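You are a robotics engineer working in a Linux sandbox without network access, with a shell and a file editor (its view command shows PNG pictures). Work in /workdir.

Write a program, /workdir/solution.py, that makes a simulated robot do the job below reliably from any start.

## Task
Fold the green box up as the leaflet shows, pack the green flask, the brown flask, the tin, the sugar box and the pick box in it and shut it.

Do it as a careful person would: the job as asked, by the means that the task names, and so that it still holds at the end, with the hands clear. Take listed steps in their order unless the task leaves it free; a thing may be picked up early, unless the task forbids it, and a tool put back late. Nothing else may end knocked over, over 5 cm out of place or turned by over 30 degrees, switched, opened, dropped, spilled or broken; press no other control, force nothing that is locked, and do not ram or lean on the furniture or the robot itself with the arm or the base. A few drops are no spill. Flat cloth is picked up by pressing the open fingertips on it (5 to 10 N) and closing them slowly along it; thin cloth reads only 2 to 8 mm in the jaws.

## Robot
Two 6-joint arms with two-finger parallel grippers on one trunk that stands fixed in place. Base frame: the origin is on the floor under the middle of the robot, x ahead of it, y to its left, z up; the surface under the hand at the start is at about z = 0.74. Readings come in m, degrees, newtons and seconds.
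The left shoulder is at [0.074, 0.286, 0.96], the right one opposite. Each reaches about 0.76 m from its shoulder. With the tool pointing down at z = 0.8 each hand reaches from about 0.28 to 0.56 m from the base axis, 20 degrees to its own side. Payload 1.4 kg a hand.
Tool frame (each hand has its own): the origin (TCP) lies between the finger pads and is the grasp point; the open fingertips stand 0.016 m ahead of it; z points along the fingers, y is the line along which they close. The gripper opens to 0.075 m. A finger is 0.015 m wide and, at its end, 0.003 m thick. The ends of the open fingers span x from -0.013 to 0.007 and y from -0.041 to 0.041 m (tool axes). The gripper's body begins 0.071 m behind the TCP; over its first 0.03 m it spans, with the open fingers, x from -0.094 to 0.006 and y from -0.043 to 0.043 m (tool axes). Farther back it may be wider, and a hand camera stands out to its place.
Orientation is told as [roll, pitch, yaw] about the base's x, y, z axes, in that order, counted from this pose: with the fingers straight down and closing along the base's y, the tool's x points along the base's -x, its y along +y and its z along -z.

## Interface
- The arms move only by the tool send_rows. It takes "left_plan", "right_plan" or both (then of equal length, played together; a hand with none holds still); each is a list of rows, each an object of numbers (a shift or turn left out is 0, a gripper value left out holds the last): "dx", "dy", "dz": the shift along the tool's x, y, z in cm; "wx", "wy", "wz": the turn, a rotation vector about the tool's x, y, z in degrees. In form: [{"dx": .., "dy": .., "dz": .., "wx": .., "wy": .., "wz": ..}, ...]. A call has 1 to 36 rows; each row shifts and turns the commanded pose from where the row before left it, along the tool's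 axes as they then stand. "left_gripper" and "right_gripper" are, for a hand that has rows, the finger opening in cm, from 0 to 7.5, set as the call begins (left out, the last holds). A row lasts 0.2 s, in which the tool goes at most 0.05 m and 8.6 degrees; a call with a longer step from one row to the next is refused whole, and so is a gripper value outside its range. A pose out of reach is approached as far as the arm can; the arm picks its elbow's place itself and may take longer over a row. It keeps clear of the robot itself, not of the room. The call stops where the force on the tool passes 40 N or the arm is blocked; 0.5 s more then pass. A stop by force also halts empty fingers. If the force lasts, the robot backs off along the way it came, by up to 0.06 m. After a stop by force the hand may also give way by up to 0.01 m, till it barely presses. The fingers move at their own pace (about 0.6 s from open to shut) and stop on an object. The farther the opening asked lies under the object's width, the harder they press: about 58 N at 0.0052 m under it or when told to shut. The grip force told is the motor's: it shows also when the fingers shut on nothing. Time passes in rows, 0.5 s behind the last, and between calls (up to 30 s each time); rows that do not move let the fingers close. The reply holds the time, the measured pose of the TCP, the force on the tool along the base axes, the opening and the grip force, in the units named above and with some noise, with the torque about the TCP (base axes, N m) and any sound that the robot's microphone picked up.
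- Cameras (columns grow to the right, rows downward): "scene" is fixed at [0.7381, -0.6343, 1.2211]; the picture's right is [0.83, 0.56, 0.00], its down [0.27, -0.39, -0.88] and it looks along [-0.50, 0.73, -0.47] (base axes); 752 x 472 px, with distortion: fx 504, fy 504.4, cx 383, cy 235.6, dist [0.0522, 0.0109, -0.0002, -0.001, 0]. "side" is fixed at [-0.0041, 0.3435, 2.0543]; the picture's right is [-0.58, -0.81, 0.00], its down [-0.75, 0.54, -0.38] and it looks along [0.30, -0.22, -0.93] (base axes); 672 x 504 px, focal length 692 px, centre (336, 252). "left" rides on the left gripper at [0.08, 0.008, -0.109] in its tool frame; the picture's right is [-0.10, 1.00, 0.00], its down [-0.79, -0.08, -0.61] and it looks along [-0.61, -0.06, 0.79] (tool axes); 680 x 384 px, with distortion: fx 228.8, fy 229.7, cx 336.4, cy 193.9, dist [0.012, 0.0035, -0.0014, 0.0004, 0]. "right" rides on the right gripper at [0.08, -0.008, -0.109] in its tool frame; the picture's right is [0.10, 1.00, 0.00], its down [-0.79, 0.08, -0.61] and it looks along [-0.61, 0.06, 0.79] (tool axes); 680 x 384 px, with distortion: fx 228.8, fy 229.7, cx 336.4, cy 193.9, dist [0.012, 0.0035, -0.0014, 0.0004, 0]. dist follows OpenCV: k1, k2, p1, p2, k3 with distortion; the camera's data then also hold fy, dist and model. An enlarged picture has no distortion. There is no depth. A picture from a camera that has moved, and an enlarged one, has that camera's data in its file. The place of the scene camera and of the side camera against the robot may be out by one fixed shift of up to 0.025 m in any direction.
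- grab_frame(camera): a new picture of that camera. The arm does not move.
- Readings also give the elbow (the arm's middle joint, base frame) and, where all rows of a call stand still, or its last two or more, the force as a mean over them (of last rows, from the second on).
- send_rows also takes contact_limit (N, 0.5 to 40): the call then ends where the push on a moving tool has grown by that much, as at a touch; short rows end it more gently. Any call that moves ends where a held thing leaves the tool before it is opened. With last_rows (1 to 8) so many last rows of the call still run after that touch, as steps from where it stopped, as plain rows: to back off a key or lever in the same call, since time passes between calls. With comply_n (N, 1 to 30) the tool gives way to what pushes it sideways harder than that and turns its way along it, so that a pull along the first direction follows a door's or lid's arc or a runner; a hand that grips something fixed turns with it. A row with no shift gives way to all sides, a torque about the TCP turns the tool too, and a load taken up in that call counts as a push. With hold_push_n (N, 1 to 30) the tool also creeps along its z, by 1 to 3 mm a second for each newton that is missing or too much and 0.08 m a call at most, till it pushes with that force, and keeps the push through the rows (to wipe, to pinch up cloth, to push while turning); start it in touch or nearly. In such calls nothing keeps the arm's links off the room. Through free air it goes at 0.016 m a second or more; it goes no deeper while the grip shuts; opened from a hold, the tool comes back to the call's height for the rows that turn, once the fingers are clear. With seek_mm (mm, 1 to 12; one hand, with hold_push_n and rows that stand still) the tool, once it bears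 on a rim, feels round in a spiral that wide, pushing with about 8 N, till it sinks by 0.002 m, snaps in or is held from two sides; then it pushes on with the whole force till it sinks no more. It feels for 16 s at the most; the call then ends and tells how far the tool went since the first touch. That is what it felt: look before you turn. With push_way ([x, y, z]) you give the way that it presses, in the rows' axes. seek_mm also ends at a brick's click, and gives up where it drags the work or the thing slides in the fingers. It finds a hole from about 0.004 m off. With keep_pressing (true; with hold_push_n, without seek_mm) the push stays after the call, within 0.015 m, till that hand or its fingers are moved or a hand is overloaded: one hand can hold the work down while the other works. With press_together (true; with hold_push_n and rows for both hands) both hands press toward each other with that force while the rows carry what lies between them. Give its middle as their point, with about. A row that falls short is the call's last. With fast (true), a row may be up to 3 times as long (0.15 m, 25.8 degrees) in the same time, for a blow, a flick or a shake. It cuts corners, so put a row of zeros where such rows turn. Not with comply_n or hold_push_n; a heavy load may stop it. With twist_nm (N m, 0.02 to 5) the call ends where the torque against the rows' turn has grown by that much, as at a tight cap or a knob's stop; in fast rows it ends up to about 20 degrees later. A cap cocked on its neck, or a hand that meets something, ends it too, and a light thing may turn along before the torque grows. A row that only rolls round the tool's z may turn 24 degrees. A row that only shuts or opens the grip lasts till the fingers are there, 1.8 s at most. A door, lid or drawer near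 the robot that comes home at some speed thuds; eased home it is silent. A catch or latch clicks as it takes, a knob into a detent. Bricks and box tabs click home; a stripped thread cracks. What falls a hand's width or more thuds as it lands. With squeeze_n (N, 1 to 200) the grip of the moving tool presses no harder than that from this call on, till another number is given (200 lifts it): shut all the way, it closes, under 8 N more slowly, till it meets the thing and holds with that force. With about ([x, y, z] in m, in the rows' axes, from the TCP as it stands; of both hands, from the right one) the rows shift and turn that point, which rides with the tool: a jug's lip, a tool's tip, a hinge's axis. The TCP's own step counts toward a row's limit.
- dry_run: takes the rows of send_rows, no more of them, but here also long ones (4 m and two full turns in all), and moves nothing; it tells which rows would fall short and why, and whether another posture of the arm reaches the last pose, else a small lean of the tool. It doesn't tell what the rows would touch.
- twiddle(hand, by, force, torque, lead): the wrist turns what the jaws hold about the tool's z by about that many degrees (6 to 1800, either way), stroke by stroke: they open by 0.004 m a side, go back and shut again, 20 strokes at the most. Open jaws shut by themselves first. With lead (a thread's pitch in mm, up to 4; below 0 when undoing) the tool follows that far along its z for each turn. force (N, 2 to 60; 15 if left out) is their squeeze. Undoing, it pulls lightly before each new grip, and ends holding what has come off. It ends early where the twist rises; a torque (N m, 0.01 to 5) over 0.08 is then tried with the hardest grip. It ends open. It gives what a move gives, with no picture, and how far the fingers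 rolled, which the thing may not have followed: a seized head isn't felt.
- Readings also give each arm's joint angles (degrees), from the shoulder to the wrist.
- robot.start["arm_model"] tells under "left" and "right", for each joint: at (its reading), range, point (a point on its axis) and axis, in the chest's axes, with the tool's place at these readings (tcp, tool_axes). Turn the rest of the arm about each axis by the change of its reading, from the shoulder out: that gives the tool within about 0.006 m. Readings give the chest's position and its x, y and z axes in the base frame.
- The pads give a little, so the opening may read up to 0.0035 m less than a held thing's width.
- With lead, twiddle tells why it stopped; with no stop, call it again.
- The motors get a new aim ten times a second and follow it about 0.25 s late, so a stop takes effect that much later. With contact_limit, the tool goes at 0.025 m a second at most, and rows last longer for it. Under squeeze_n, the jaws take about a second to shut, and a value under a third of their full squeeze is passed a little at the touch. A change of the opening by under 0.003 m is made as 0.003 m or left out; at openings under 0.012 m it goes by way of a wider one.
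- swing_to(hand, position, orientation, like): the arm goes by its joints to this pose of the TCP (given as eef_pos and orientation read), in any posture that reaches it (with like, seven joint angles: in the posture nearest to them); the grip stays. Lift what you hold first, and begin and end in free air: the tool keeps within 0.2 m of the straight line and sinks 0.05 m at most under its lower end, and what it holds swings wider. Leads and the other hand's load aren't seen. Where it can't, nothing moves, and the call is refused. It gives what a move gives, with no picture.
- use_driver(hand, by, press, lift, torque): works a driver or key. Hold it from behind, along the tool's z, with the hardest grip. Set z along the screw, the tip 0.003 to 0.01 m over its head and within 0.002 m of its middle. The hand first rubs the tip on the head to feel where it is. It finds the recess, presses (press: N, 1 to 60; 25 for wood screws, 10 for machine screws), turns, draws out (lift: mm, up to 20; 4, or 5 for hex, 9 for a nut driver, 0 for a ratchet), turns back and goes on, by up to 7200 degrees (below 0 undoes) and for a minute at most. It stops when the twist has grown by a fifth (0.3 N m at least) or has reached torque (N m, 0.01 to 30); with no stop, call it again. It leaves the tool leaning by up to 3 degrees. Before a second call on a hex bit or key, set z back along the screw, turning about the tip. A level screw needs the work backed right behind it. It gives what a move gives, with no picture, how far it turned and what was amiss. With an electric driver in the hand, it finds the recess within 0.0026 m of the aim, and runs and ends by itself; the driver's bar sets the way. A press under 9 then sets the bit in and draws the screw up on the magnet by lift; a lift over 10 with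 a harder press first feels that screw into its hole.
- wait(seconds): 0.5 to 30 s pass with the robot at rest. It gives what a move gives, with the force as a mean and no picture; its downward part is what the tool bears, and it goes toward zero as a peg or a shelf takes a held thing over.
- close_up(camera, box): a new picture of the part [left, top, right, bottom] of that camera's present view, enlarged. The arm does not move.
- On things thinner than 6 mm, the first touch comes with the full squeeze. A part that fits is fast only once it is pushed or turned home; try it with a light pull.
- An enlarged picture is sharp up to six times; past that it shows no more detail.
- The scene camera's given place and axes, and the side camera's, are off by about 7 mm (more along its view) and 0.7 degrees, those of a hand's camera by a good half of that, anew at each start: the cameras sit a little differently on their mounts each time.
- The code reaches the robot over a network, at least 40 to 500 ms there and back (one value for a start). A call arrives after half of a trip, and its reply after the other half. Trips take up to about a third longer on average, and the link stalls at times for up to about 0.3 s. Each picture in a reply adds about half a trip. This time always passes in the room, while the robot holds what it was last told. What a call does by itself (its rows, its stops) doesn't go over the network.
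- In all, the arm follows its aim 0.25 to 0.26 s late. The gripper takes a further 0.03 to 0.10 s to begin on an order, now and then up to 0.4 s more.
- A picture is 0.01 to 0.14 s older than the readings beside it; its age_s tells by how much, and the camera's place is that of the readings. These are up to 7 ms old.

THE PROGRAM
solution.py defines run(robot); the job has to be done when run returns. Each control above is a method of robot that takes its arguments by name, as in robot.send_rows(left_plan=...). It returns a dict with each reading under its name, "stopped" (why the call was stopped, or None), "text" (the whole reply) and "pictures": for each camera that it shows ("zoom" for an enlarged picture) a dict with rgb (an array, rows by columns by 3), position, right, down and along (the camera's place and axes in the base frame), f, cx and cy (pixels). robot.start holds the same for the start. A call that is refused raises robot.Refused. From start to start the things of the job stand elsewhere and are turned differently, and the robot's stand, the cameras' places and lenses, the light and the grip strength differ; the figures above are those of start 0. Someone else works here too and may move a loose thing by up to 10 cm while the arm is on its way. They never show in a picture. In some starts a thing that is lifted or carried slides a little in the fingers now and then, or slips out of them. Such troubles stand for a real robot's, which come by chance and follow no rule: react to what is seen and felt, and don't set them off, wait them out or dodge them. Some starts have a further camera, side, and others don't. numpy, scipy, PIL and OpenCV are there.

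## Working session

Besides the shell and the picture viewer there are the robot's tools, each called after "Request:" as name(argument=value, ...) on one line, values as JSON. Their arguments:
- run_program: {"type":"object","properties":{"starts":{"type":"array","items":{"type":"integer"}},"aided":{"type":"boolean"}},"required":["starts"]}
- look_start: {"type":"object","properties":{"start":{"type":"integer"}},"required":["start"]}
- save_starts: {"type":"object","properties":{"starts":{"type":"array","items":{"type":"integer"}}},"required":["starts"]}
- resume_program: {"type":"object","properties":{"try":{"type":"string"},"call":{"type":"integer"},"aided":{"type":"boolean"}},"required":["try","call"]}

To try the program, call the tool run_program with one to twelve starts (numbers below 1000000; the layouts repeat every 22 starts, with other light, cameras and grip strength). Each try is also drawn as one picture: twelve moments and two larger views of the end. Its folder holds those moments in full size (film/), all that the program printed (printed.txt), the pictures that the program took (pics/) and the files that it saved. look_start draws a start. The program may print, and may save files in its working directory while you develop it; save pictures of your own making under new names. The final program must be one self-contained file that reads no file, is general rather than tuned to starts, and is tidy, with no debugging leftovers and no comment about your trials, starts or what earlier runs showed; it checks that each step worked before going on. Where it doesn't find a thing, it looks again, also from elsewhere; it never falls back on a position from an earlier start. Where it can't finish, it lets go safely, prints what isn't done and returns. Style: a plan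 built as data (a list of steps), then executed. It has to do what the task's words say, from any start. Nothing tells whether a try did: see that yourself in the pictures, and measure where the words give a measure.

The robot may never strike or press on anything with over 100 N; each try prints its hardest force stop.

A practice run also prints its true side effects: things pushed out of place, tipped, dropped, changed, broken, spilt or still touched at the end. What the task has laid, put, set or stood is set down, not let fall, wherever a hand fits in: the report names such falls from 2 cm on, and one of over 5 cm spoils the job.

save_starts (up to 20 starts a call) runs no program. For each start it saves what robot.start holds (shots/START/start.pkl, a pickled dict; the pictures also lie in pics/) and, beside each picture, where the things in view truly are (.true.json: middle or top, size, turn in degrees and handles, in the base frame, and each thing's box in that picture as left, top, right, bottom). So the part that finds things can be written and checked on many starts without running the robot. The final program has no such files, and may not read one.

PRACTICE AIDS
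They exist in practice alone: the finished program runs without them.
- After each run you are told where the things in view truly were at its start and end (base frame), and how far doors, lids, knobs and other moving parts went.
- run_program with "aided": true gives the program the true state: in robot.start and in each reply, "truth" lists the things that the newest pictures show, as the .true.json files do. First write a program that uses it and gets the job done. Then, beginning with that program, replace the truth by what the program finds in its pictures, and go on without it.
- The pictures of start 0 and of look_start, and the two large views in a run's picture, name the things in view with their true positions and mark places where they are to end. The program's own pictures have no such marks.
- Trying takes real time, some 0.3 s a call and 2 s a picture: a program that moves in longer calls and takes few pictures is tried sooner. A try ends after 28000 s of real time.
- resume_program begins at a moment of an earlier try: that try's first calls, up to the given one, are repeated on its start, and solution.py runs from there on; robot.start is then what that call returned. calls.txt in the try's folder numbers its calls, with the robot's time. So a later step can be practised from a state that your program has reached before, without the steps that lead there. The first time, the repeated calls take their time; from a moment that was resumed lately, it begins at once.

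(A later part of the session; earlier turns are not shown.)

```bash
cd /workdir && cat src/b_box.py src/c_seeing.py; cat dev/rig.py
```

```text
# ---------------------------------------------------------------- the box
# Its frame lies in the middle of the base: u runs away from the robot, v toward the front wall.

THICK = .0028
SET = .58         # the share of a bend that stays
Panel = namedtuple("Panel", "parent at axis outline")


def make_panels():
    """The blank's panels, from their measures in mm: each with its crease and its outline."""
    def both(half):
        return half + [(-u, v) for u, v in half[::-1]]

    table = {
        "base": (None, (0, 0), (0, 0), both([(106.4, -81.6), (106.4, 81.8)])),
        "front": ("base", (0, 81.8), (1, 0), both([(107.8, 81.8), (107.8, 135)])),
        "top": ("front", (0, 135), (1, 0), both([(103.6, 135), (103.6, 142)])),
        "inner": ("top", (0, 142), (1, 0),
                  both([(103.3, 142), (100.3, 192.2), (77, 192.2), (74.5, 195.5), (44, 195.5), (41.5, 192.2)])),
        "back": ("base", (0, -81.6), (-1, 0), both([(106.4, -134.6), (106.4, -81.6)])),
        "lid": ("back", (0, -134.6), (-1, 0), both([(102.4, -287.5), (102.4, -134.6)])),
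        "flap": ("lid", (0, -287.5), (-1, 0), both([(85.3, -331.5), (98, -287.5)]))}
    wall = [(106.4, -78.3), (159.5, -78.3), (159.5, 78.3), (106.4, 78.3)]
    ear = [(110, 78.3), (157.5, 78.3), (157.5, 118), (147.5, 138), (110, 138)]
    wing = [(101.9, -280.7), (146.8, -262), (146.8, -189.5), (137.5, -171), (129, -158), (120, -148.8),
            (110.5, -142.8), (101.9, -140.8)]
    for side, s in (("far", 1), ("near", -1)):
        def mirrored(points, t=1):
            return [(s * u, t * v) for u, v in points][::s * t]
        table[side] = ("base", (s * 106.4, 0), (0, -s), mirrored(wall))
        table[side + " front ear"] = (side, (s * 133, 78.3), (1, 0), mirrored(ear))
        table[side + " back ear"] = (side, (s * 133, -78.3), (-1, 0), mirrored(ear, -1))
        table[side + " wing"] = ("lid", (s * 101.9, -211), (0, -s), mirrored(wing))
    return {name: Panel(parent, np.array([*at, 0]) / 1000, np.array([*axis, 0.]),
                        np.array([(u, v, 0) for u, v in outline]) / 1000)
            for name, (parent, at, axis, outline) in table.items()}


PANELS = make_panels()
NAMES = list(PANELS)
FLAT = dict.fromkeys(NAMES[1:], 0.)


def frames(B, angles):
    """The pose of each panel of a box that stands at B."""
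    F = {"base": B}
    for name in NAMES[1:]:
        panel = PANELS[name]
        F[name] = F[panel.parent] @ hinged(panel.axis, angles.get(name, 0), panel.at)
    return F


def hangs_on(name, other):
    return name is not None and (name == other or hangs_on(PANELS[name].parent, other))


def inside(outline, P):
    a, b = outline[:, None], np.roll(outline, -1, 0)[:, None]
    x, y = P[None, :, 0], P[None, :, 1]
    at = (b[..., 0] - a[..., 0]) * (y - a[..., 1]) / (b[..., 1] - a[..., 1] + 1e-12) + a[..., 0]
    return (((a[..., 1] > y) != (b[..., 1] > y)) & (x < at)).sum(0) % 2 == 1


def outside(outline, P):
    """How far each of the points P lies outside a convex, counter-clockwise outline; below 0 inside it."""
    out = np.array([unit(np.cross(b - a, UP)) for a, b in zip(outline, np.roll(outline, -1, 0))])
    return (P @ out.T - (outline * out).sum(1)).max(-1)


def first_hit(F, eye, P):
    """Where the rays from eye through the points P first meet a panel, as a share of the way to P."""
    first = np.full(len(P), np.inf)
    for name, panel in PANELS.items():
        I = inv(F[name])
        e = apply(I, eye)
        d = apply(I, P) - e
        t = -e[2] / np.where(np.abs(d[:, 2]) < 1e-9, 1e-9, d[:, 2])
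        first = np.where((t > 0) & (t < first) & inside(panel.outline, e + d * t[:, None]), t, first)
    return first


class Marks:
    """Points along the panels' outlines and on their faces, to compare with a picture."""

    def __init__(self):
        edge, face = [], []
        for i, (name, panel) in enumerate(PANELS.items()):
            joined = [p.outline for n, p in PANELS.items() if n == panel.parent or p.parent == name]
            for a, b in zip(panel.outline, np.roll(panel.outline, -1, 0)):
                count, along = round(np.linalg.norm(b - a) / .006), unit(b - a)
                out = np.cross(along, UP)
                for s in (np.arange(count) + .5) / count if count > 1 else ():
                    p = a + (b - a) * s
                    edge.append((i, *p, *along, *out, not any(inside(o, p[None] + out * .005)[0] for o in joined)))
            low, high = panel.outline.min(0), panel.outline.max(0)
            grid = np.array([(u, v, 0) for u in np.arange(low[0] + .007, high[0] - .004, .013)
                             for v in np.arange(low[1] + .007, high[1] - .004, .013)]).reshape(-1, 3)
            face += [(i, *p) for p in grid[inside(panel.outline, grid)]]
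        edge, face = np.array(edge), np.array(face)
        self.panel, self.cut = edge[:, 0].astype(int), edge[:, 10] > 0
        self.front_ear, self.back_ear = (np.array([ear in name for name in NAMES])[self.panel] for ear in ("front ear", "back ear"))
        self.point, self.along, self.out = edge[:, 1:4], edge[:, 4:7], edge[:, 7:10]
        self.face_panel, self.face = face[:, 0].astype(int), face[:, 1:]
        self.hangs = np.array([[hangs_on(name, other) for other in NAMES] for name in NAMES])

    def faces(self, F):
        T = np.array([F[name] for name in NAMES])[self.face_panel]
        return np.einsum("nij,nj->ni", T[:, :3, :3], self.face) + T[:, :3, 3]


MARKS = Marks()


class Crease:
    """A panel's crease as it lies in the room, at a place along it."""

    def __init__(self, F, name, along):
        panel = PANELS[name]
        parent, flat = F[panel.parent], np.cross(UP, panel.axis)
        self.length = ((panel.outline - panel.at) @ flat).max()
        self.at = apply(parent, np.where(panel.axis != 0, along, panel.at))
        self.flat, self.up, self.axis = (parent[:3, :3] @ d for d in (flat, UP, panel.axis))

    def out(self, angle):
        """The direction from the crease along the panel, folded by that angle."""
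        return rot(self.axis, angle) @ self.flat

    def inward(self, angle):
        """The direction in which the panel folds on."""
        return rot(self.axis, angle) @ self.up


# ---------------------------------------------------------------- seeing the box

def camera_pose(picture):
    U, _, V = np.linalg.svd(np.column_stack([picture["right"], picture["down"], picture["along"]]))
    return pose(U @ V, picture["position"])


def project(picture, C, P):
    """The pixels at which a camera at C sees the points P; far outside for what lies behind it."""
    Q = apply(inv(C), P)
    x, y = (np.where(Q[..., 2] > .01, Q[..., i] / np.maximum(Q[..., 2], .01), 99) for i in (0, 1))
    k1, k2, p1, p2, k3 = picture.get("dist", (0,) * 5)
    r = np.minimum(x * x + y * y, 4)
    x, y = x * k + 2 * p1 * x * y + p2 * (r + 2 * x * x), y * k + p1 * (r + 2 * y * y) + 2 * p2 * x * y
    return np.stack([picture["f"] * x + picture["cx"], picture.get("fy", picture["f"]) * y + picture["cy"]], -1)


def rays(picture, xy):
    K = np.array([[picture["f"], 0, picture["cx"]], [0, picture.get("fy", picture["f"]), picture["cy"]], [0, 0, 1]])
    dist = np.array(picture.get("dist", (0,) * 5), float)
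    flat = cv2.undistortPoints(np.asarray(xy, float).reshape(-1, 1, 2), K, dist)[:, 0]
    return np.column_stack([flat, np.ones(len(flat))])


def sample(image, xy):
    xy = np.clip(xy, -99, 9999).astype(np.float32)
    return cv2.remap(image, xy[..., 0], xy[..., 1], cv2.INTER_LINEAR, borderMode=cv2.BORDER_CONSTANT)


def dot(a, b):
    return (a * b).sum(-1)


def hand_hulls(width):
    """The corners of convex pieces that cover a hand, in its tool frame (given in mm from the fingertips)."""
    w = width * 500
    fingers = [[(x, s * (w + y), up) for up, back, thick in ((-2, -9, 4), (60, -94, 28), (84, -94, 30)) for x in (8, back)
                for y in (-1, thick)] for s in (-1, 1)]
    body = itertools.product((10, -96), (-52, 52), (83, 105))
    wrist = itertools.product((0, -90), (-45, 45), (105, 260))
    return [np.array(list(piece)) * [.001, .001, -.001] + TIP for piece in (*fingers, body, wrist)]


class Sight:
    """A picture, the pose of its camera, and which of its pixels are green or hidden by the given convex pieces."""

    def __init__(self, picture, C, hiding=()):
        self.picture, self.C = picture, C
        r, g, b = cv2.split(cv2.GaussianBlur(picture["rgb"].astype(np.float32), (0, 0), .8))
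        self.greenness, self.shade = g - (r + b) / 2, g
        self.green = ((g > 1.14 * r + 2) & (g > 1.04 * b + 2) & (g > 20)).astype(np.uint8)
        self.open = np.zeros(g.shape, np.float32)
        self.open[3:-3, 3:-3] = 1
        for piece in hiding:
            xy = project(picture, C, piece)
            xy = xy[np.abs(xy).max(1) < 3000]
            if len(xy) > 2:
                cv2.fillConvexPoly(self.open, cv2.convexHull(np.round(xy).astype(np.int32)), 0)
        self.open = cv2.erode(self.open, np.ones((5, 5), np.uint8))
        self.vote = self.open * (2. * self.green - 1).astype(np.float32)

    def edges(self, C, F, reach, only=True):
        """The marks at which the green, or its shade, should change, with how far off and how clearly it does so."""
        eye, T = C[:3, 3], np.array([F[name] for name in NAMES])[MARKS.panel]
        P, along, out = (np.einsum("nij,nj->ni", T[:, :3, :3], v) for v in (MARKS.point, MARKS.along, MARKS.out))
        facing = T[:, :3, 2] * np.sign(dot(eye - T[:, :3, 3], T[:, :3, 2]))[:, None]
        P = P + T[:, :3, 3] + facing * THICK / 2
        xy = project(self.picture, C, P)
        broadside = dot(facing, eye - P) > .1 * np.linalg.norm(eye - P, axis=1)
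        walled_in = MARKS.front_ear & (F["top"][2, 2] < -.9)
        i = np.flatnonzero((sample(self.open, xy[None])[0] > .9) & broadside & ~walled_in & only)
        P, along, out, facing, xy = P[i], along[i], out[i], facing[i], xy[i]
        slope = np.stack([(project(self.picture, C, P + e * 1e-4) - xy) / 1e-4 for e in np.eye(3)], 1)
        n = np.einsum("ni,nij->nj", along, slope)[:, ::-1] * [1, -1]
        n /= np.linalg.norm(n, axis=1, keepdims=True) + 1e-12
        slope = np.einsum("nij,nj->ni", slope, n)
        flip = np.sign(dot(slope, out))[:, None]
        n, slope = n * flip, slope * flip
        aside = slope / (dot(slope, slope)[:, None] + 1e-12)
        gap = np.maximum(3, .004 * np.linalg.norm(slope, axis=1))[:, None]
        free = np.isinf(first_hit(F, eye, P + aside * gap)) & np.isinf(first_hit(F, eye, P + aside * gap * 2))
        rim = (-dot(slope, facing) * THICK > 1.2) & (P[:, 2] > F["base"][2, 3] + .008)
        shaded = MARKS.back_ear[i] & (np.abs(facing[:, 2]) < .85) & ~free
        keep = free | MARKS.cut[i] & (rim | shaded) & (first_hit(F, eye, P + out * .001) > .985)
        i, P, xy, n, slope, shaded = i[keep], P[keep], xy[keep], n[keep], slope[keep], shaded[keep, None]
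        if not len(i):
            return i, P, slope, np.zeros(0), np.zeros(0)
        steps = np.arange(-reach - 2, reach + 2.1, .5)
        line = xy[:, None] + n[:, None] * steps[None, :, None]
        profile, seen = np.where(shaded, sample(self.shade, line), sample(self.greenness, line)), sample(self.open, line) > .9
        drop = (profile[:, :-4] - profile[:, 4:]) * seen[:, :-4] * seen[:, 4:]
        drop = np.where(shaded, np.abs(drop), drop)
        clear = np.clip(drop / (.3 * np.maximum(profile[:, :-4], 0) + 3), 0, 1.5)
        j = np.clip((clear * np.exp(-.5 * (steps[2:-2] / (.8 * reach + 1)) ** 2)).argmax(1), 2, len(steps) - 7)
        rows = np.arange(len(i))
        near = np.maximum(drop[rows[:, None], j[:, None] + np.arange(-2, 3)], 0) ** 2 + 1e-9
        off = steps[j + 2] + near @ np.arange(-1, 1.1, .5) / near.sum(1)
        return i, P, slope, off, np.clip(clear[rows, j] * 1.5 - .5, 0, 1)

    def covered(self, C, F):
        """How much green and how much else the box covers in the picture, in patches of about a mark's worth."""
        mask = np.zeros(self.green.shape, np.uint8)
        for name, panel in PANELS.items():
            xy = project(self.picture, C, apply(F[name], panel.outline))
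            xy = xy[np.abs(xy).max(1) < 3000]
            if len(xy) > 2:
                cv2.fillPoly(mask, [np.round(xy).astype(np.int32)], 1)
        votes = self.vote[mask > 0]
        return (votes > 0).sum() / 80, (votes < 0).sum() / 80

    def evidence(self, C, F, name):
        """How well a panel, and what hangs on it, lies where the picture shows it."""
        _, _, _, off, clear = self.edges(C, F, 4, MARKS.hangs[MARKS.panel, NAMES.index(name)])
        return (clear / (1 + (off / 4) ** 2) - .3).sum() + np.subtract(*self.covered(C, F))

    def fit(self, start, B, angles, spread, reaches=(12, 8, 5, 3, 3), camera=(.0015, .3), box=(.01, 3)):
        """Fits the box's place, its folds and the camera's pose, each as free as its spread lets it."""
        prior = np.r_[[box[0]] * 2, np.radians(box[1]), [camera[0]] * 3, [np.radians(camera[1])] * 3,
                      np.radians([spread.get(name, .01) for name in NAMES[1:]])]
        x = np.zeros(len(prior))

        def state():
            turned = pose(Rotation.from_rotvec(x[6:9]).as_matrix() @ start[:3, :3], start[:3, 3] + x[3:6])
            return (shifted(B, (x[0], x[1], 0)) @ pose(rot(UP, np.degrees(x[2]))), turned,
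                    {name: angles[name] + d for name, d in zip(NAMES[1:], np.degrees(x[9:]))})

        for reach in reaches:
            place, C, folds = state()
            F = frames(place, folds)
            i, P, slope, off, clear = self.edges(C, F, reach)
            hinges = [dot(slope, np.cross(F[name][:3, :3] @ PANELS[name].axis, P - apply(F[name], PANELS[name].at)))
                      * MARKS.hangs[MARKS.panel[i], k] for k, name in enumerate(NAMES) if k]
            J = np.column_stack([slope[:, :2], dot(slope, np.cross(UP, P - place[:3, 3])), -slope,
                                 -np.cross(P - C[:3, 3], slope), *hinges])
            step, left = np.zeros(len(x)), off
            for scale in (1, .6, .35, .35):
                w = .4 * clear / (1 + (left / (reach * scale + .3)) ** 2) ** 2
                H = J.T @ (J * w[:, None]) + np.diag(prior ** -2.)
                step = np.linalg.solve(H, J.T @ (w * off) - x / prior ** 2)
                left = off - J @ step
            x += step
        place, C, folds = state()
        good = (clear > .3) & (np.abs(left) < 1.3)
        doubt = np.sqrt(np.diag(np.linalg.inv(H)))
        green, other = self.covered(C, frames(place, folds))
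        return Fit(place, C, folds, dict(zip(NAMES[1:], np.degrees(doubt[9:]))), good.sum(), good.sum() / max(len(good), 1),
                   green / (green + other + 1), good.sum() - .3 * len(good) + green - other)

    def search(self, B, angles, span=.13, turn=36):
        """The places round B at which the box would cover the most green, the best first."""
        P = MARKS.faces(frames(np.eye(4), angles))[::2]
        grid = np.array([(u, v, 0) for u in np.arange(-span, span + .001, .01) for v in np.arange(-span, span + .001, .01)])
        found = []
        for yaw in range(-turn, turn + 1, 4):
            turned = B @ pose(rot(UP, yaw))
            score = sample(self.vote, project(self.picture, self.C, apply(turned, P)[None] + grid[:, None])).sum(1)
            found.append((score.max(), shifted(turned, grid[score.argmax()])))
        return [place for _, place in sorted(found, key=lambda f: -f[0])]

    def refold(self, C, B, angles, names):
        """The angles with each named fold set to where the picture speaks most for it."""
        angles = dict(angles)
        for name in names:
            tried = np.arange(0, 106, 4.)
            angles[name] = max(tried, key=lambda a: self.evidence(C, frames(B, {**angles, name: a}), name))
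        return angles


class Fit(namedtuple("Fit", "place camera angles doubt count share cover merit")):
    """A fitted box, with the count and the share of its edge marks that were met and how green its faces are."""

    @property
    def sound(self):
        return self.count >= 25 and self.share > .55 and self.cover > .7


def flat_distances():
    """The signed distance to the flat blank's outline, on a grid of 1 mm."""
    mask = np.zeros((800, 1000), np.uint8)
    for panel in PANELS.values():
        cv2.fillPoly(mask, [np.round((panel.outline[:, 1::-1] * 1000 + [550, 400]) * 16).astype(np.int32)], 1, shift=4)
    mask = cv2.morphologyEx(mask, cv2.MORPH_CLOSE, np.ones((7, 7), np.uint8))
    return (cv2.distanceTransform(1 - mask, cv2.DIST_L2, 5) - cv2.distanceTransform(mask, cv2.DIST_L2, 5)) / 1000


FLAT_DISTANCES = flat_distances()


def find_blank(sight, guess=None):
    """The camera's pose in the frame of the flat blank, or None if the picture does not show the blank."""
    count, labels, stats, _ = cv2.connectedComponentsWithStats(
        cv2.morphologyEx(sight.green, cv2.MORPH_CLOSE, np.ones((5, 5), np.uint8)))
    if count < 2:
        return None
    blob = (labels == 1 + stats[1:, 4].argmax()).astype(np.uint8)
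    xy = max(cv2.findContours(blob, cv2.RETR_EXTERNAL, cv2.CHAIN_APPROX_NONE)[0], key=len)[:, 0]
    light = sight.picture["rgb"].mean(2)
    dark = ((light < .62 * np.median(light[blob > 0])) & (blob == 0)).astype(np.uint8)
    dark = cv2.dilate(cv2.morphologyEx(dark, cv2.MORPH_OPEN, np.ones((6, 6), np.uint8)), np.ones((9, 9), np.uint8))
    xy = xy[(sight.open[xy[:, 1], xy[:, 0]] > 0) & (dark[xy[:, 1], xy[:, 0]] == 0)]
    if len(xy) < 80:
        return None
    body = np.argwhere(blob)[:, ::-1]
    border, body = (rays(sight.picture, p[::max(1, len(p) // n)]) for p, n in ((xy, 250), (body, 150)))

    def on_card(X, D):
        d = D @ X[:3, :3].T
        return X[:3, 3] + d * ((THICK / 2 - X[2, 3]) / np.minimum(d[:, 2], -.03))[:, None]

    def distance(X, D):
        return ndimage.map_coordinates(FLAT_DISTANCES, (on_card(X, D)[:, :2] * 1000 + [400, 550]).T, order=1, mode="nearest")

    def moved(x, X):
        return planar(x[0], x[1], x[6], x[2]) @ nudge(X, np.r_[0, 0, 0, np.radians(x[3:6])])

    def misfit(x, X):
        X = moved(x, X)
        return np.r_[distance(X, border), np.maximum(distance(X, body), 0), x[3:6] * .001, x[6] * .3]

    if guess is None:
        X = shifted(sight.C, -TABLE * UP)
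        X = shifted(X, -np.percentile(on_card(X, border), (3, 97), 0).mean(0) * [1, 1, 0])
        seeds = [planar(0, v, 0, yaw) @ X for yaw in range(0, 360, 30) for v in (-.13, -.065, 0)]
    else:
        seeds = [inv(guess) @ sight.C]
    found = []
    for X in seeds:
        x = np.zeros(7)
        for scale in (.03, .01, .004):
            x = least_squares(misfit, x, args=(X,), loss="cauchy", f_scale=scale, max_nfev=15,
                              x_scale=[.01, .01, 2, 2, 2, 2, .01]).x
        r = misfit(x, X)
        found.append((np.mean(np.abs(r[:len(border)]) < .003) - np.mean(r[len(border):-4] > .003), moved(x, X)))
    X = max(found, key=lambda f: f[0])[1]
    fit = sight.fit(X, np.eye(4), FLAT, {}, (6, 4, 3, 3), camera=(.02, 6), box=(1e-6, 1e-4))
    return fit.camera if fit.count > 60 and fit.share > .5 and fit.cover > .75 else None




# ======== dev rig
import pickle, sys, time, traceback, os
def true_name(n): return n[10:].replace("left", "far").replace("right", "near").replace("lid wing", "wing").replace("lid flap", "flap").replace(" side", "").replace("wall top", "top").replace(" wall", "")
def short(n): return "".join(w[0] for w in n.split()).upper() if " " in n else n
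class Proxy:
    def __init__(s, robot): s.r, s.n, s.start, s.Refused, s.truth = robot, 0, robot.start, robot.Refused, robot.start.get("truth", [])
    def __getattr__(s, name):
        def call(**a):
            s.n += 1; r = getattr(s.r, name)(**a); s.truth = r.get("truth", []); return r
        return call
DROPS = {}
_find = find_goods
def find_goods(sight, *a): sight.found = _find(sight, *a); return sight.found
class Rig(Job):
    off = None
    def __init__(s, robot):
        super().__init__(Proxy(robot)); s.told = {}; s.shots = []; s.out = open("trace.txt", "w"); s.tB = None; s.tA = {}; s.tG = {}
    def say(s, *a):
        st = [f for f in traceback.extract_stack() if f.name not in ("say", "send", "take", "go", "work", "travel", "call", "look", "sight", "dwell", "<genexpr>", "<lambda>", "note")]
        print(s.robot.n, st[-1].name, *a, file=s.out, flush=True)
    def truth(s):
        for t in s.robot.truth:
            if t["name"] == "green box": s.tB = planar(*t["centre"][:2], FLOOR, t["yaw"] + 180); s.tilt = t["tilt"]
            elif "now" in t and t["name"].startswith("green box"): s.tA[true_name(t["name"])] = t["now"]
            elif t["name"] in GOODS: s.tG[t["name"]] = t
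        new = {k: round(v) for k, v in s.tA.items() if abs(v - s.told.get(k, 0)) > 1.6}; s.told.update(new); box = ""
        if s.off is not None and s.tB is not None:
            D = inv(s.B) @ s.off @ s.tB; box = "box %.0f %.0f %.0f%s" % (*D[:2, 3] * 1000, yaw_of(D), " t%d" % s.tilt if s.tilt > 1 else "")
        return box + " " + " ".join("%s=%d" % (short(k), v) for k, v in new.items())
    def send(s, poses, options): s.moved = list(poses); return super().send(poses, options)
    def take(s, reply):
        super().take(reply); h = s.moved[0]; I = inv(s.B) if s.B is not None else np.eye(4); at = s.load[h][3:]; p = apply(I @ s.now(h), at); r = lambda v: " ".join("%.0f" % x for x in v)
        s.say(*(["held %.0f" % s.lid_held()] if len(s.packed) == 5 and "right" in s.moved else []), h[0].upper(), r(p * 1000), "e", r((p - apply(I @ s.goal(h), at)) * 1000), "F", r(I[:3, :3] @ s.felt(h)) if not reply["stopped"] else "-", "w%.0f/%.0f" % (s.width(h) * 1000, reply[h + "_gripper_force"]), s.truth(), reply.get("heard") or "", reply["stopped"] or "")
    def spot(s, camera, near, span, *wanted):
        F = super().spot(camera, near, span, *wanted); s.shots[-1].update(near=near, span=span, wanted=wanted); out = []
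        for name, X in F.items():
            t = s.tG.get(name); e = "@%.0f,%.0f" % tuple(X[:2, 3] * 1000); g = GOODS[name]; turn = 360 if g.flask else 1 if g.round else 180
            if t and s.off is not None: D = inv(X) @ s.off @ planar(*t["centre"], t["yaw"]); e = "(%.0f %.0f z%.0f y%.0f)" % (*D[:2, 3] * 1000, (D[2, 3] - g.height / 2) * 1000, (yaw_of(D) + turn / 2) % turn - turn / 2)
            out.append("%s%.0f%s" % (name[0], s.last_sight.found[name][1] * 100, e))
        s.say("SPOT", camera, *out); return F
    def take_up(s, h, name, X, grasp):
        s.say("GRASP", h, name, np.round(apply(inv(s.B), X[:3, 3]) * 1000), "yaw %.0f" % yaw_of(inv(s.B) @ X), "open %.0f gap %.0f" % (grasp.opening * 1000, grasp.gap * 1000), np.round((inv(s.B) @ X @ grasp.take)[:3, 2], 2)); super().take_up(h, name, X, grasp)
    def lay(s, T):
        h, name, X = s.carried
        if h == "left" and DROPS.get(name):
            u, v, yaw = DROPS[name].pop(0); s.carry(s.B @ planar(u, v, 0, 90 + yaw) @ inv(s.slot(name)) @ T); s.let_go(); s.go({h: [Way(rest=4)]}, {h: .07}, squeeze_n=200); raise Trouble("test drop")
        super().lay(T)
    def sight(s, camera, goods_hide=False):
        si = super().sight(camera, goods_hide); s.truth_text = s.truth(); s.last_sight = si
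        s.shots.append(dict(n=s.robot.n, camera=camera, picture={k: v for k, v in si.picture.items() if k != "rgb"}, C=si.C, hands=[(s.now(h), s.width(h)) for h in HANDS], packed=dict(s.packed), carried=s.carried, B=s.B, angles=dict(s.angles), tB=None if s.off is None or s.tB is None else s.off @ s.tB, tA=dict(s.tA), tG=dict(s.tG), off=s.off, by=[f.name for f in traceback.extract_stack()[-5:-1]]))
        fit = si.fit; si.fits = []
        def logged(*a, **k): si.fits.append(fit(*a, **k)); return si.fits[-1]
        si.fit = logged; return si
    def look(s, h, changed=(), search=False):
        ok = super().look(h, changed, search); fits = s.last_sight.fits; f = next((f for f in fits if f.place is s.B), max(fits, key=lambda f: f.merit)); s.shots[-1].update(changed=changed, search=search)
        s.say("LOOK" if ok else "BADLOOK", "n%d s%.2f c%.2f k%d" % (f.count, f.share, f.cover, len(fits)), *["%s:%.0f~%.1f/%.0f" % (short(n), f.angles[n], f.doubt[n], s.tA.get(n, -99)) for n in changed], "B %.0f %.0f %.0f" % (*s.B[:2, 3] * 1000, yaw_of(s.B)), s.truth(), s.truth_text.split(" ", 4)[-1] if s.off is not None else "")
        return ok
    def learn(s, h, T):
        n = len(s.arm[h].seen); super().learn(h, T); A = s.arm[h]
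        s.say("LEARN", h, "fail" if len(A.seen) == n else "%.1fmm %.1fdeg" % tuple(np.multiply(apart(s.last_sight.C, A.seen[-1][2]), (1000, 1))))
    def mark(s, name):
        d = {k: v for k, v in s.__dict__.items() if k not in ("robot", "reply", "shots", "out", "last_sight")}; d["arm"] = {h: a.__dict__ for h, a in s.arm.items()}; d["calls"] = s.robot.n; d["reply"] = {k: v for k, v in s.reply.items() if k != "pictures"}
        pickle.dump(d, open("ck_%s.pkl" % name, "wb")); s.say("CK", name)
    def restore(s, path):
        d = pickle.load(open(path, "rb"))
        for h, a in d.pop("arm").items(): s.arm[h].__dict__.update(a)
        s.robot.n = d.pop("calls"); s.__dict__.update(d); s.robot.start = {**s.robot.start, "pictures": dict.fromkeys(("scene", "left", "right"))}
def run(robot):
    global RESUME, FIRST, DROPS
    if robot.start["time_s"] < 1 and RESUME: RESUME, FIRST, DROPS = None, 0, {}
    g = Rig(robot); t0 = time.time(); notes = []
    try:
        if RESUME:
            import glob
            def off(p): r = pickle.load(open(p, "rb"))["reply"]; return abs(r["time_s"] - robot.start["time_s"]) * .001 + sum(np.abs(np.subtract(r[k], robot.start[k])).sum() for k in ("left_eef_pos", "right_eef_pos"))
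            p = min(glob.glob("/workdir/runs/" + RESUME), key=off); FIRST = int(p.split("ck_")[-1][:-4]); print("from", p[14:], "%.4f" % off(p)); g.restore(p)
        for i, step in list(enumerate(PLAN))[FIRST:LAST]:
            g.say("STEP", i, step.what); ok = g.carry_out(step._replace(tries=step.tries - 1))
            if i == 0 and g.tB is not None: g.off = g.B @ inv(g.tB); g.say("ARMS", *[np.round(a.x[:9], 1) for a in g.arm.values()], np.round(g.room, 3))
            notes += ["%s=%.0f" % (short(n), g.tA.get(n, -99)) for n in step.least]
            if not ok: print("GAVE UP at", i); break
            g.mark(i + 1)
        if LAST is None or LAST >= len(PLAN): g.back_off()
    except Exception as e: print("CRASH", repr(e), [(t.name, t.lineno) for t in traceback.extract_tb(e.__traceback__)][-4:])
    print(*notes, "calls", g.robot.n, "sim %.0f real %.0f" % (g.reply["time_s"], time.time() - t0)); pickle.dump(g.shots, open("shots.pkl", "wb"))
```

```bash
cd /workdir && cat src/a_geometry.py | sed -n 1,246p
```

```text
"""Folds the green mailer box, packs the five goods in it and shuts it.

The left hand folds and packs; the right hand holds the blank, passes the goods over and
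pushes the lid. Both arms are calibrated against the flat blank with their own cameras.
Lengths are in m, angles in degrees and forces in N unless a comment says otherwise.
"""
import functools
import itertools
import re
from collections import namedtuple

import cv2
import numpy as np
from scipy import ndimage
from scipy.optimize import least_squares
from scipy.spatial.transform import Rotation

HANDS = ("left", "right")
TABLE = 0.74
UP = np.array([0, 0, 1.])
TIP = np.array([0, 0, .016])          # the fingertips in the tool's frame
DOWN = np.diag([-1., 1., -1.])        # the tool's axes at orientation 0, 0, 0


class Trouble(Exception):
    """Something did not go as meant; the step is begun anew."""


# ---------------------------------------------------------------- poses

def unit(v):
    return np.asarray(v, float) / (np.linalg.norm(v) + 1e-12)


def rot(axis, angle):
    return cv2.Rodrigues(unit(axis) * np.radians(angle))[0]


def rotvec(R):
    return np.degrees(Rotation.from_matrix(R).as_rotvec())


def pose(R=np.eye(3), p=(0, 0, 0)):
    T = np.eye(4)
    T[:3, :3], T[:3, 3] = R, p
    return T


def planar(x, y, z, yaw=0):
    return pose(rot(UP, yaw), (x, y, z))


def yaw_of(T):
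    return np.degrees(np.arctan2(T[1, 0] - T[0, 1], T[0, 0] + T[1, 1]))


def inv(T):
    return pose(T[:3, :3].T, -T[:3, :3].T @ T[:3, 3])


def apply(T, p):
    return np.asarray(p, float) @ T[:3, :3].T + T[:3, 3]


def shifted(T, d):
    return pose(p=d) @ T


def hinged(axis, angle, at):
    R = rot(axis, angle)
    return pose(R, at - R @ at)


def nudge(T, d):
    """T after a shift d[:3] and a turn d[3:] (radians) along its own axes."""
    return T @ pose(Rotation.from_rotvec(d[3:]).as_matrix(), d[:3])


def blend(A, B, t):
    w = Rotation.from_matrix(A[:3, :3].T @ B[:3, :3]).as_rotvec()
    return pose(A[:3, :3] @ Rotation.from_rotvec(w * t).as_matrix(), A[:3, 3] * (1 - t) + B[:3, 3] * t)


def apart(A, B):
    """The distance and the angle between two poses."""
    D = inv(A) @ B
    return np.linalg.norm(D[:3, 3]), np.linalg.norm(rotvec(D[:3, :3]))


def tool(z, x):
    z = unit(z)
    x = unit(x - z * np.dot(x, z))
    return np.column_stack([x, np.cross(z, x), z])


def attitude(azimuth, a=0, b=0):
    """Fingers down, the camera toward the azimuth, the hand's top leaning by a toward x and by b toward y."""
    return Rotation.from_rotvec(np.radians([-b, a, 0])).as_matrix() @ tool(-UP, rot(UP, azimuth)[:, 0])


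def tip_pose(R, p, y=0):
    """The tool's pose with the point y beside the middle of the fingertips at p."""
    return pose(R, np.asarray(p, float) - R @ (0, y, TIP[2]))


# ---------------------------------------------------------------- arms

LIMITS = np.array([[-148, 173], [-88, 118], [2, 175], [-88, 88], [2, 178], [-118, 118.]])
STIFFNESS = np.array([80, 80, 80, 10, 10, 10])      # N m per radian
SAG = np.array([0, .09, .13, .35, .7, 0])           # unread give, degrees per N m
LATER = np.array([0, 0, 0, .09, .09, .09])          # s by which the wrist lags the big joints


def sign_of(h):
    return 1 if h == "left" else -1


def foot(h):
    return np.array([.06, .3 * sign_of(h), .96])


def read_pose(reply, h):
    R = Rotation.from_euler("xyz", reply[h + "_orientation"], degrees=True).as_matrix()
    return pose(R @ DOWN, reply[h + "_eef_pos"])


def chain(h, q):
    """The tool's pose at the joint angles q, and a point on and the direction of each joint's axis."""
    s = sign_of(h)
    points = foot(h) + [[0, 0, 0], [.02, 0, 0], [.02, 0, .264], [-.04, 0, .509], [-.04, 0, .583], [-.04, 0, .583]]
    axes = np.array([[0, 0, -s], [0, 1, 0], [0, 1, 0], [0, 1, 0], [-s, 0, 0], [0, 1, 0.]])
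    M, P, A = np.eye(4), [], []
    for p, a, angle in zip(points, axes, q):
        P.append(apply(M, p))
        A.append(M[:3, :3] @ a)
        M = M @ hinged(a, angle, p)
    return M @ pose(tool((0, -s, 0), (1, 0, 0)), (.064, .1337 * s, 1.543)), np.array(P), np.array(A)


def fk(h, q):
    return chain(h, q)[0]


def ik(h, T):
    """The joint angles for a pose of the tool, and their least margin to a limit."""
    s, x, z = sign_of(h), T[:3, 0], T[:3, 2]
    wrist = T[:3, 3] - .044 * x - .1663 * z - foot(h)
    out = unit(wrist * [1, 1, 0])
    pitch = np.arctan2(z @ out, z[2])
    pitch += 2 * np.pi * (pitch < -1)
    r, height = wrist @ out - .02 - .074 * np.sin(pitch), wrist[2] - .074 * np.cos(pitch)
    upper, fore, d = .264, np.hypot(.06, .245), np.hypot(r, height)
    bend = np.arccos(np.clip((d * d - upper ** 2 - fore ** 2) / (2 * upper * fore), -1, 1))
    q2 = np.arctan2(r, height) - np.arctan2(fore * np.sin(bend), upper + fore * np.cos(bend))
    q3 = bend + np.arctan2(.06, .245)
    q5 = np.arccos(np.clip(-s * z @ np.cross(UP, out), -1, 1))
    across = np.cos(pitch) * out - np.sin(pitch) * UP
    q6 = np.arctan2(-s * np.cross(across, x) @ z, across @ x)
    q = np.degrees([-s * np.arctan2(out[1], out[0]), q2, q3, pitch - q2 - q3, q5, q6])
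    return q, min((q - LIMITS[:, 0]).min(), (LIMITS[:, 1] - q).min(), (upper + fore - d) * 1000)


def weight(h, q):
    """The torque of the arm's own weight on each joint."""
    T, P, A = chain(h, q)
    links = list(zip((1.5, 1, .5, .9), [*(P[1:4] + P[2:5]) / 2, P[4] + T[:3, 2] * .05]))
    torques = [sum(A[j] @ np.cross(at - P[j], -9.81 * mass * UP) for mass, at in links[j - 1:]) for j in range(1, 5)]
    return np.array([0, *torques, 0])


def strain(h, q, load):
    """How far the joints' aim must lie beyond q to exert load: a force (base axes) and its place (tool axes)."""
    T, P, A = chain(h, q)
    return np.degrees(np.cross(A, apply(T, load[3:]) - P) @ load[:3] / STIFFNESS)


def friction(h, q, load):
    """By how much each joint trails its aim, and by how much it sags."""
    own = weight(h, q)
    net = own - np.radians(strain(h, q, load)) * STIFFNESS
    return [.35, .15, .15, .7, .65, .6] + np.abs(net) * [.15, .15, .19, 1, 1, 0], own * [0, .03, .06, 0, 0, 0]


def camera_mount(h):
    s = sign_of(h)
    return pose(tool((-.61, -.06 * s, .79), (-.0977 * s, .9952, 0)), (.08, .008 * s, -.109))


class Arm:
    """Where a hand truly is for given joint readings, as learnt from its camera's views.

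    The offsets of the joints, of the arm's foot and of the camera's mount are fitted; what they
    leave over is kept as a smooth function of the joint angles.
    """
    PRIOR = np.r_[2, 2, 2, 5, 2, 2, 20, 20, 12, .4, .4, 4, 4, 4, .5, .5, .5]      # degrees and mm
    SPREAD = np.array([5, 2, 1.5, .2, .2, .2])
    NOISE = np.array([.8, .8, .8, .2, .2, .2])

    def __init__(self, h):
        self.h, self.x, self.seen, self.rest = h, np.zeros(17), [], None

    @staticmethod
    def likeness(A, B):
        return np.exp(-.5 * (((A[:, None] - B[None]) / [35, 25, 25, 50, 70, 200]) ** 2).sum(-1))

    def rigid(self, q, x):
        base = pose(p=foot(self.h) - .04 * UP)
        return nudge(base, np.r_[x[6:9] / 1000, np.radians(x[9:11]), 0]) @ inv(base) @ fk(self.h, q + x[:6])

    def mount(self, x=None):
        x = self.x if x is None else x
        return nudge(camera_mount(self.h), np.r_[x[11:14] / 1000, np.radians(x[14:])])

    def true_pose(self, q):
        T = self.rigid(q + weight(self.h, q) * SAG, self.x)
        if self.rest is None:
            return T
        d = (self.likeness(q[None], self.rest[0]) @ self.rest[1])[0]
        return pose(Rotation.from_rotvec(np.radians(d[3:])).as_matrix() @ T[:3, :3], T[:3, 3] + d[:3] / 1000)

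    def joints_for(self, T):
        aim = T
        for _ in range(4):
            q = ik(self.h, aim)[0]
            true, read = self.true_pose(q), fk(self.h, q)
            aim = pose(T[:3, :3] @ true[:3, :3].T @ read[:3, :3], read[:3, 3] + T[:3, 3] - true[:3, 3])
        return ik(self.h, aim)

    def learn(self, q, camera):
        self.seen.append((q, q + weight(self.h, q) * SAG, camera))
        Q = np.array([s[0] for s in self.seen])
        spreads = [self.likeness(Q, Q) * s ** 2 + np.eye(len(Q)) * n ** 2 for s, n in zip(self.SPREAD, self.NOISE)]
        whiten = [np.linalg.inv(np.linalg.cholesky(K)) for K in spreads]

        def errors(x):
            pairs = [(C @ inv(self.mount(x)), self.rigid(sagged, x)) for _, sagged, C in self.seen]
            return np.array([np.r_[(A - B)[:3, 3] * 1000, rotvec(A[:3, :3] @ B[:3, :3].T)] for A, B in pairs]).T

        def misfit(x):
            return np.concatenate([W @ e for W, e in zip(whiten, errors(x))] + [x / self.PRIOR])

        self.x = least_squares(misfit, self.x, max_nfev=3).x
        left_over = zip(self.SPREAD, spreads, errors(self.x))
        self.rest = Q, np.column_stack([s ** 2 * np.linalg.solve(K, e) for s, K, e in left_over])
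```

```bash
cd /workdir && grep -n "" runs/109_start1019/trace.txt | awk -F: '{print}' | sed -n '/STEP 10/,/STEP 11/p' | cut -c1-170 | head -70; echo ----; sed -n '/STEP 8/,$p' runs/109_start1016/trace.txt | cut -c1-150 | head -30; grep ARMS runs/109_*/trace.txt
```

```text
263:242 run STEP 10 roll the front wall in and lock it
264:243 approach L -24 145 22 e -4 3 -0 F 1 -0 0 w66/0 box 1 1 0   
265:244 approach LOOK n116 s0.71 c0.93 k1 B 430 346 3 box -3 2 0  
266:245 approach L -21 144 22 e -1 2 -0 F 0 -0 -0 w66/0 box -3 2 0   
267:246 pinch L -18 138 -1 e 2 1 1 F -0 -4 -5 w66/3 box -3 2 0 top=71  
268:247 pinch L -18 93 -0 e 2 -0 -0 F -0 -6 -20 w66/1 box -3 2 0 top=76  
269:248 pinch L -18 92 -0 e 2 -0 -0 F -0 -6 -20 w65/7 box -3 2 0 top=86  
270:249 pinch L -18 72 1 e 2 -0 -1 F -0 -7 -20 w63/12 box -3 2 0 front=8 top=89  
271:250 pinch L -17 86 3 e 3 13 2 F - w38/3 box -3 2 0 front=49 top=86  stopped in row 24 (left hand): the held thing left the tool; the commanded pose is now the measure
272:251 pinch L -17 83 2 e 3 11 1 F -1 -6 -6 w38/3 box -3 2 0   
273:252 pinch L -21 107 40 e -1 1 -1 F 0 -0 2 w75/0 box -3 2 0 front=25 top=68  
274:253 survey L -16 108 102 e 4 2 2 F -0 -0 0 w75/0 box -3 2 0   
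275:254 survey L -70 -30 211 e 0 -0 1 F -0 0 -0 w0/42 box -3 2 0   
276:255 survey LOOK n264 s0.95 c0.93 k2 front:28~2.2/25 B 426 347 3 box 1 0 0  
277:256 approach L -24 111 36 e -4 0 -2 F 1 0 3 w75/0 box 1 0 0   
278:257 approach LOOK n162 s0.76 c0.92 k1 B 425 349 3 box 2 -2 0  
279:258 approach L -22 110 36 e -2 -1 -3 F 0 0 2 w75/0 box 2 -2 0   
280:259 settle L -21 110 36 e -1 -1 -2 F 0 0 2 w75/0 box 2 -2 0   
281:260 settle L -21 110 36 e -1 -1 -2 F 0 0 1 w75/0 box 2 -2 0   
282:261 sweep L -23 84 52 e -3 3 7 F 0 -4 -4 w75/2 box 2 -2 0 NFE=90 front=85 FFE=89  
283:262 roll_front L -18 80 56 e -3 -3 10 F -1 -8 -7 w75/0 box 2 -2 0 NFE=97 front=90 top=65 FFE=92  
284:263 roll_front L -18 80 56 e -3 -3 10 F -1 -9 -8 w62/0 box 2 -2 0 FFE=98  
285:264 roll_front L -18 80 56 e -3 -3 10 F -0 -8 -6 w50/0 box 2 -2 0 FFE=101  
286:265 roll_front L -18 80 56 e -3 -3 10 F -0 -7 -6 w38/0 box 2 -2 0 FFE=104  
287:266 roll_front L -24 48 47 e -9 3 45 F 1 -1 -25 w38/0 box 2 -2 0 near=88 NFE=89 front=84 top=85 inner=19 FFE=89  
288:267 back_off L -25 62 2 e -10 -2 -50 F - w58/0 box 2 -2 0 near=90 front=88 top=95 inner=25  stopped in row 3 (left hand): the force on the tool passed its limit at 78
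289:268 back_off R -33 -260 51 e -2 2 -1 F 0 -0 -0 w20/0 box 2 -2 0   
290:269 park R -132 -639 211 e 0 3 2 F 0 -0 -2 w20/0 box 2 -13 0 near=85 NFE=87 front=68 top=71 inner=16  
291:270 anchor R -134 -644 209 e -3 -1 0 F 1 0 -0 w20/0 box 2 -13 0   
292:271 survey L -22 63 110 e 3 0 -0 F -0 -0 1 w58/0 box 2 -25 0 front=52 top=69 FFE=87  
293:272 survey L -71 -29 210 e -1 1 0 F -0 -0 0 w0/44 box 2 -25 0   
294:273 survey LOOK n391 s0.97 c0.93 k2 front:53~1.1/52 B 427 325 4 box 1 -1 -0  
295:274 approach L -4 -1 22 e -4 -1 0 F 1 0 1 w75/0 box 1 -1 -0   
296:275 approach LOOK n51 s0.96 c0.95 k1 B 430 327 4 box -2 -2 -0  
297:276 approach L -2 -2 22 e -2 -2 0 F 0 0 1 w75/0 box -2 -2 -0   
298:277 settle L 1 2 22 e 1 2 0 F -0 -0 -2 w75/0 box -2 -2 -0   
299:278 drag L -0 1 0 e -0 1 -1 F 0 -0 -19 w75/0 box -2 -2 -0   
300:279 drag L -3 26 32 e 3 2 1 F -0 -0 1 w75/0 box -4 20 -0   
301:280 survey L 4 5 114 e 5 3 -0 F -1 -0 -0 w75/0 box 2 -1 3   
302:281 survey L -68 -29 213 e 2 1 3 F -0 -0 -3 w0/45 box 2 -1 3   
303:282 survey LOOK n387 s0.97 c0.93 k1 B 424 347 3 box 1 -0 0  
304:283 brace R -25 -258 11 e -5 2 -3 F 0 -1 2 w0/44 box 1 -0 0   
305:284 brace R -29 -259 -4 e -9 1 -5 F 1 -0 -19 w0/45 box 1 -0 0   
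306:285 approach L -22 96 55 e -2 1 -1 F 0 -0 1 w75/0 box 1 -0 0   
307:286 approach LOOK n138 s0.62 c0.96 k1 B 426 350 3 box -1 -3 0  
308:287 approach L -19 95 55 e 1 0 -1 F -0 0 -1 w75/0 box -1 -3 0   
309:288 sweep L -20 79 41 e -0 -3 -4 F 0 -3 1 w75/0 box -1 -3 0 NFE=97 front=90 top=66 FFE=92  
310:289 roll_front L -16 79 43 e -1 -4 -3 F 0 -5 -1 w75/0 box -1 -3 0   
311:290 roll_front L -16 79 44 e -1 -4 -2 F -0 -5 -2 w62/1 box -1 -4 0   
312:291 roll_front L -16 79 43 e -1 -4 -3 F -0 -5 -2 w50/1 box -1 -4 0   
313:292 roll_front L -16 79 44 e -1 -5 -2 F 1 -4 0 w38/1 box -1 -4 0   
314:293 roll_front L -15 44 1 e 0 -2 -1 F -0 0 -4 w39/2 box -1 -4 0 near=90 NFE=91 top=98 inner=47  
315:294 roll_front L -15 52 2 e 0 -1 -0 F - w30/0 box -1 -5 0 top=96 inner=60 FFE=90  stopped in row 1 (left hand): the held thing left the tool; the commanded pose is no
316:295 roll_front L -15 53 1 e 0 -1 -1 F -0 0 -1 w30/1 box -1 -5 0   
317:296 roll_front L -15 60 2 e 0 -1 -0 F -0 0 -1 w24/18 box -1 -5 0 top=89 inner=74  
318:297 lock_front L -15 74 1 e 0 -4 -2 F -0 1 -2 w16/19 box -1 -5 0 top=74 inner=98  
319:298 lock_front L -15 78 2 e 0 -0 -1 F -0 0 -2 w8/42 box -1 -5 0 inner=107  
320:299 lock_front L -14 76 4 e 1 -7 1 F 0 1 -8 w10/47 box -1 -5 0   
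321:300 lock_front L -11 82 74 e 4 4 -1 F -0 -1 -1 w30/0 box -1 -5 0 top=81 inner=98 click, click 
322:301 survey L -74 -31 210 e -4 -1 -0 F 1 -0 1 w0/40 box -1 -5 0   
323:302 survey LOOK n289 s0.92 c0.95 k2 front:88~0.8/90 B 424 344 3 box 1 0 0  
324:303 approach L -1 78 76 e -1 2 1 F 0 -0 -2 w75/0 box 1 0 0   
325:304 approach LOOK n125 s0.96 c0.98 k1 B 424 344 4 box 1 -0 -0  
326:305 approach L 2 78 76 e 2 1 1 F -0 0 -2 w75/0 box 1 -0 -0   
327:306 lock_front L 7 78 87 e 7 1 5 F -0 0 -3 w75/0 box 1 -0 -0 top=91 far=90 inner=88  
328:306 mark CK 11
329:306 run STEP 11 press the near back ear square
----
165 run STEP 8 crease the top of the front wall
166 approach L -29 188 23 e -4 1 -2 F 1 1 5 w30/0 box 2 1 -1   
167 approach LOOK n158 s0.90 c0.97 k1 B 392 351 -9 box 0 2 -1  
168 approach L -27 189 23 e -2 3 -1 F 1 0 4 w30/0 box 0 2 -1   
169 settle L -22 190 24 e 3 3 -1 F -0 -0 2 w30/0 box 0 2 -1   
170 settle L -24 187 24 e 1 0 -0 F -0 -0 -1 w30/0 box 0 2 -1   
171 crease_top L -24 188 1 e 1 4 1 F 0 -2 -1 w30/0 box 0 2 -1   
172 back_off L -22 167 57 e 3 -3 2 F -0 1 3 w50/0 box 0 2 -1   
173 park L -111 102 201 e -1 -1 2 F -0 -0 -1 w50/0 box 0 2 -1   
174 anchor L -111 102 201 e -1 -1 2 F -0 0 -1 w50/0 box 0 2 -1   
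175 back_off R -23 -248 54 e 0 3 3 F 0 1 -4 w20/0 box -1 -0 -1   
176 park R 42 -652 209 e 1 1 0 F -0 -0 -0 w20/0 box -1 -0 -1   
177 anchor R 42 -652 208 e 0 1 -0 F -0 -0 0 w20/0 box -1 -0 -1   
178 survey L -70 -30 210 e -0 -0 -0 F 0 0 0 w0/40 box -1 -0 -1   
179 survey LOOK n269 s0.90 c0.96 k2 top:18~3.1/8 B 391 351 -10 box 0 -0 -0  
180 brace R -23 -261 12 e -3 -1 -2 F 0 -1 3 w0/43 box 0 -0 -0   
181 brace R -25 -264 -0 e -5 -4 -2 F 1 0 -20 w0/43 box 0 -0 -0   
182 approach L -27 188 23 e -2 2 -2 F 0 -0 0 w30/0 box 0 -0 -0   
183 approach LOOK n163 s0.93 c0.97 k1 B 393 350 -9 box -1 -0 -0  
184 approach L -26 189 24 e -1 2 -1 F 0 -0 0 w30/0 box -1 -0 -0   
185 settle L -23 188 25 e 2 2 1 F -1 -1 -2 w30/0 box -1 -0 -0   
186 settle L -24 187 26 e 1 1 2 F -0 -0 -1 w30/0 box -1 -0 -0   
187 crease_top L -22 187 1 e 3 3 1 F -0 -2 -4 w30/1 box -1 -0 -0 top=6  
188 back_off L -20 167 58 e 5 -2 3 F -1 0 -1 w50/0 box -0 -0 -0 top=8  
189 park L -111 103 200 e -1 -0 2 F 0 0 -1 w50/0 box -0 -0 -0   
190 anchor L -111 103 200 e -1 -0 2 F -0 0 -1 w50/0 box -0 -0 -0   
191 back_off R -27 -257 54 e -3 3 2 F 0 -1 3 w20/0 box -1 -1 -0   
192 park R 41 -652 208 e -1 0 -0 F -0 -0 0 w20/0 box -1 -1 -0   
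193 anchor R 40 -652 208 e -2 -0 -0 F 0 0 0 w20/0 box -1 -1 -0   
194 survey L -69 -31 211 e 1 -1 1 F -0 0 -0 w0/40 box -1 -1 -0   
runs/109_start1000/trace.txt:44 run ARMS [ -3.6  -0.9   0.6   1.3  -0.9  -3.5   5.6 -15.5   0.6] [ 2.9 -1.  -0.1 -2.8  0.3 -4.6 16.  -5.6 -0.6] [0.174 0.549]
runs/109_start1014/trace.txt:43 run ARMS [ 1.  -1.1  0.3 -2.1  2.2  0.4 -3.9  3.6  1.2] [-0.8  0.  -0.   4.7 -0.6  0.3 17.5  0.4  5.2] [0.226 0.62 ]
runs/109_start1016/trace.txt:44 run ARMS [-0.6 -1.   0.5 -3.5 -0.7  0.3 -7.1 -0.8  2.9] [ 0.8 -0.7 -0.2  1.1  2.3  2.2 12.4  0.5  0.9] [0.17  0.583]
runs/109_start1017/trace.txt:43 run ARMS [ 1.1 -0.7  0.2  1.7 -1.1  1.2  6.5  6.4  0.4] [ -0.6  -1.3   0.2   0.4   2.6   2.  -11.3  10.9  -4.5] [0.193 0.588]
runs/109_start1019/trace.txt:43 run ARMS [ 1.  -2.2  0.6 -2.2 -0.3 -1.4  3.9  6.5 -7.1] [-0.5 -0.2  0.3  1.1  0.4  1.3 12.4  2.   5.2] [0.33  0.721]
runs/109_start1021/trace.txt:51 run ARMS [ -2.4  -1.1   0.2  -3.9  -0.    0.9  -2.7 -12.4   3.5] [ 1.5 -0.5 -0.2 -0.5 -0.7 -1.8 31.3 -6.4 -1.7] [0.254 0.647]
```

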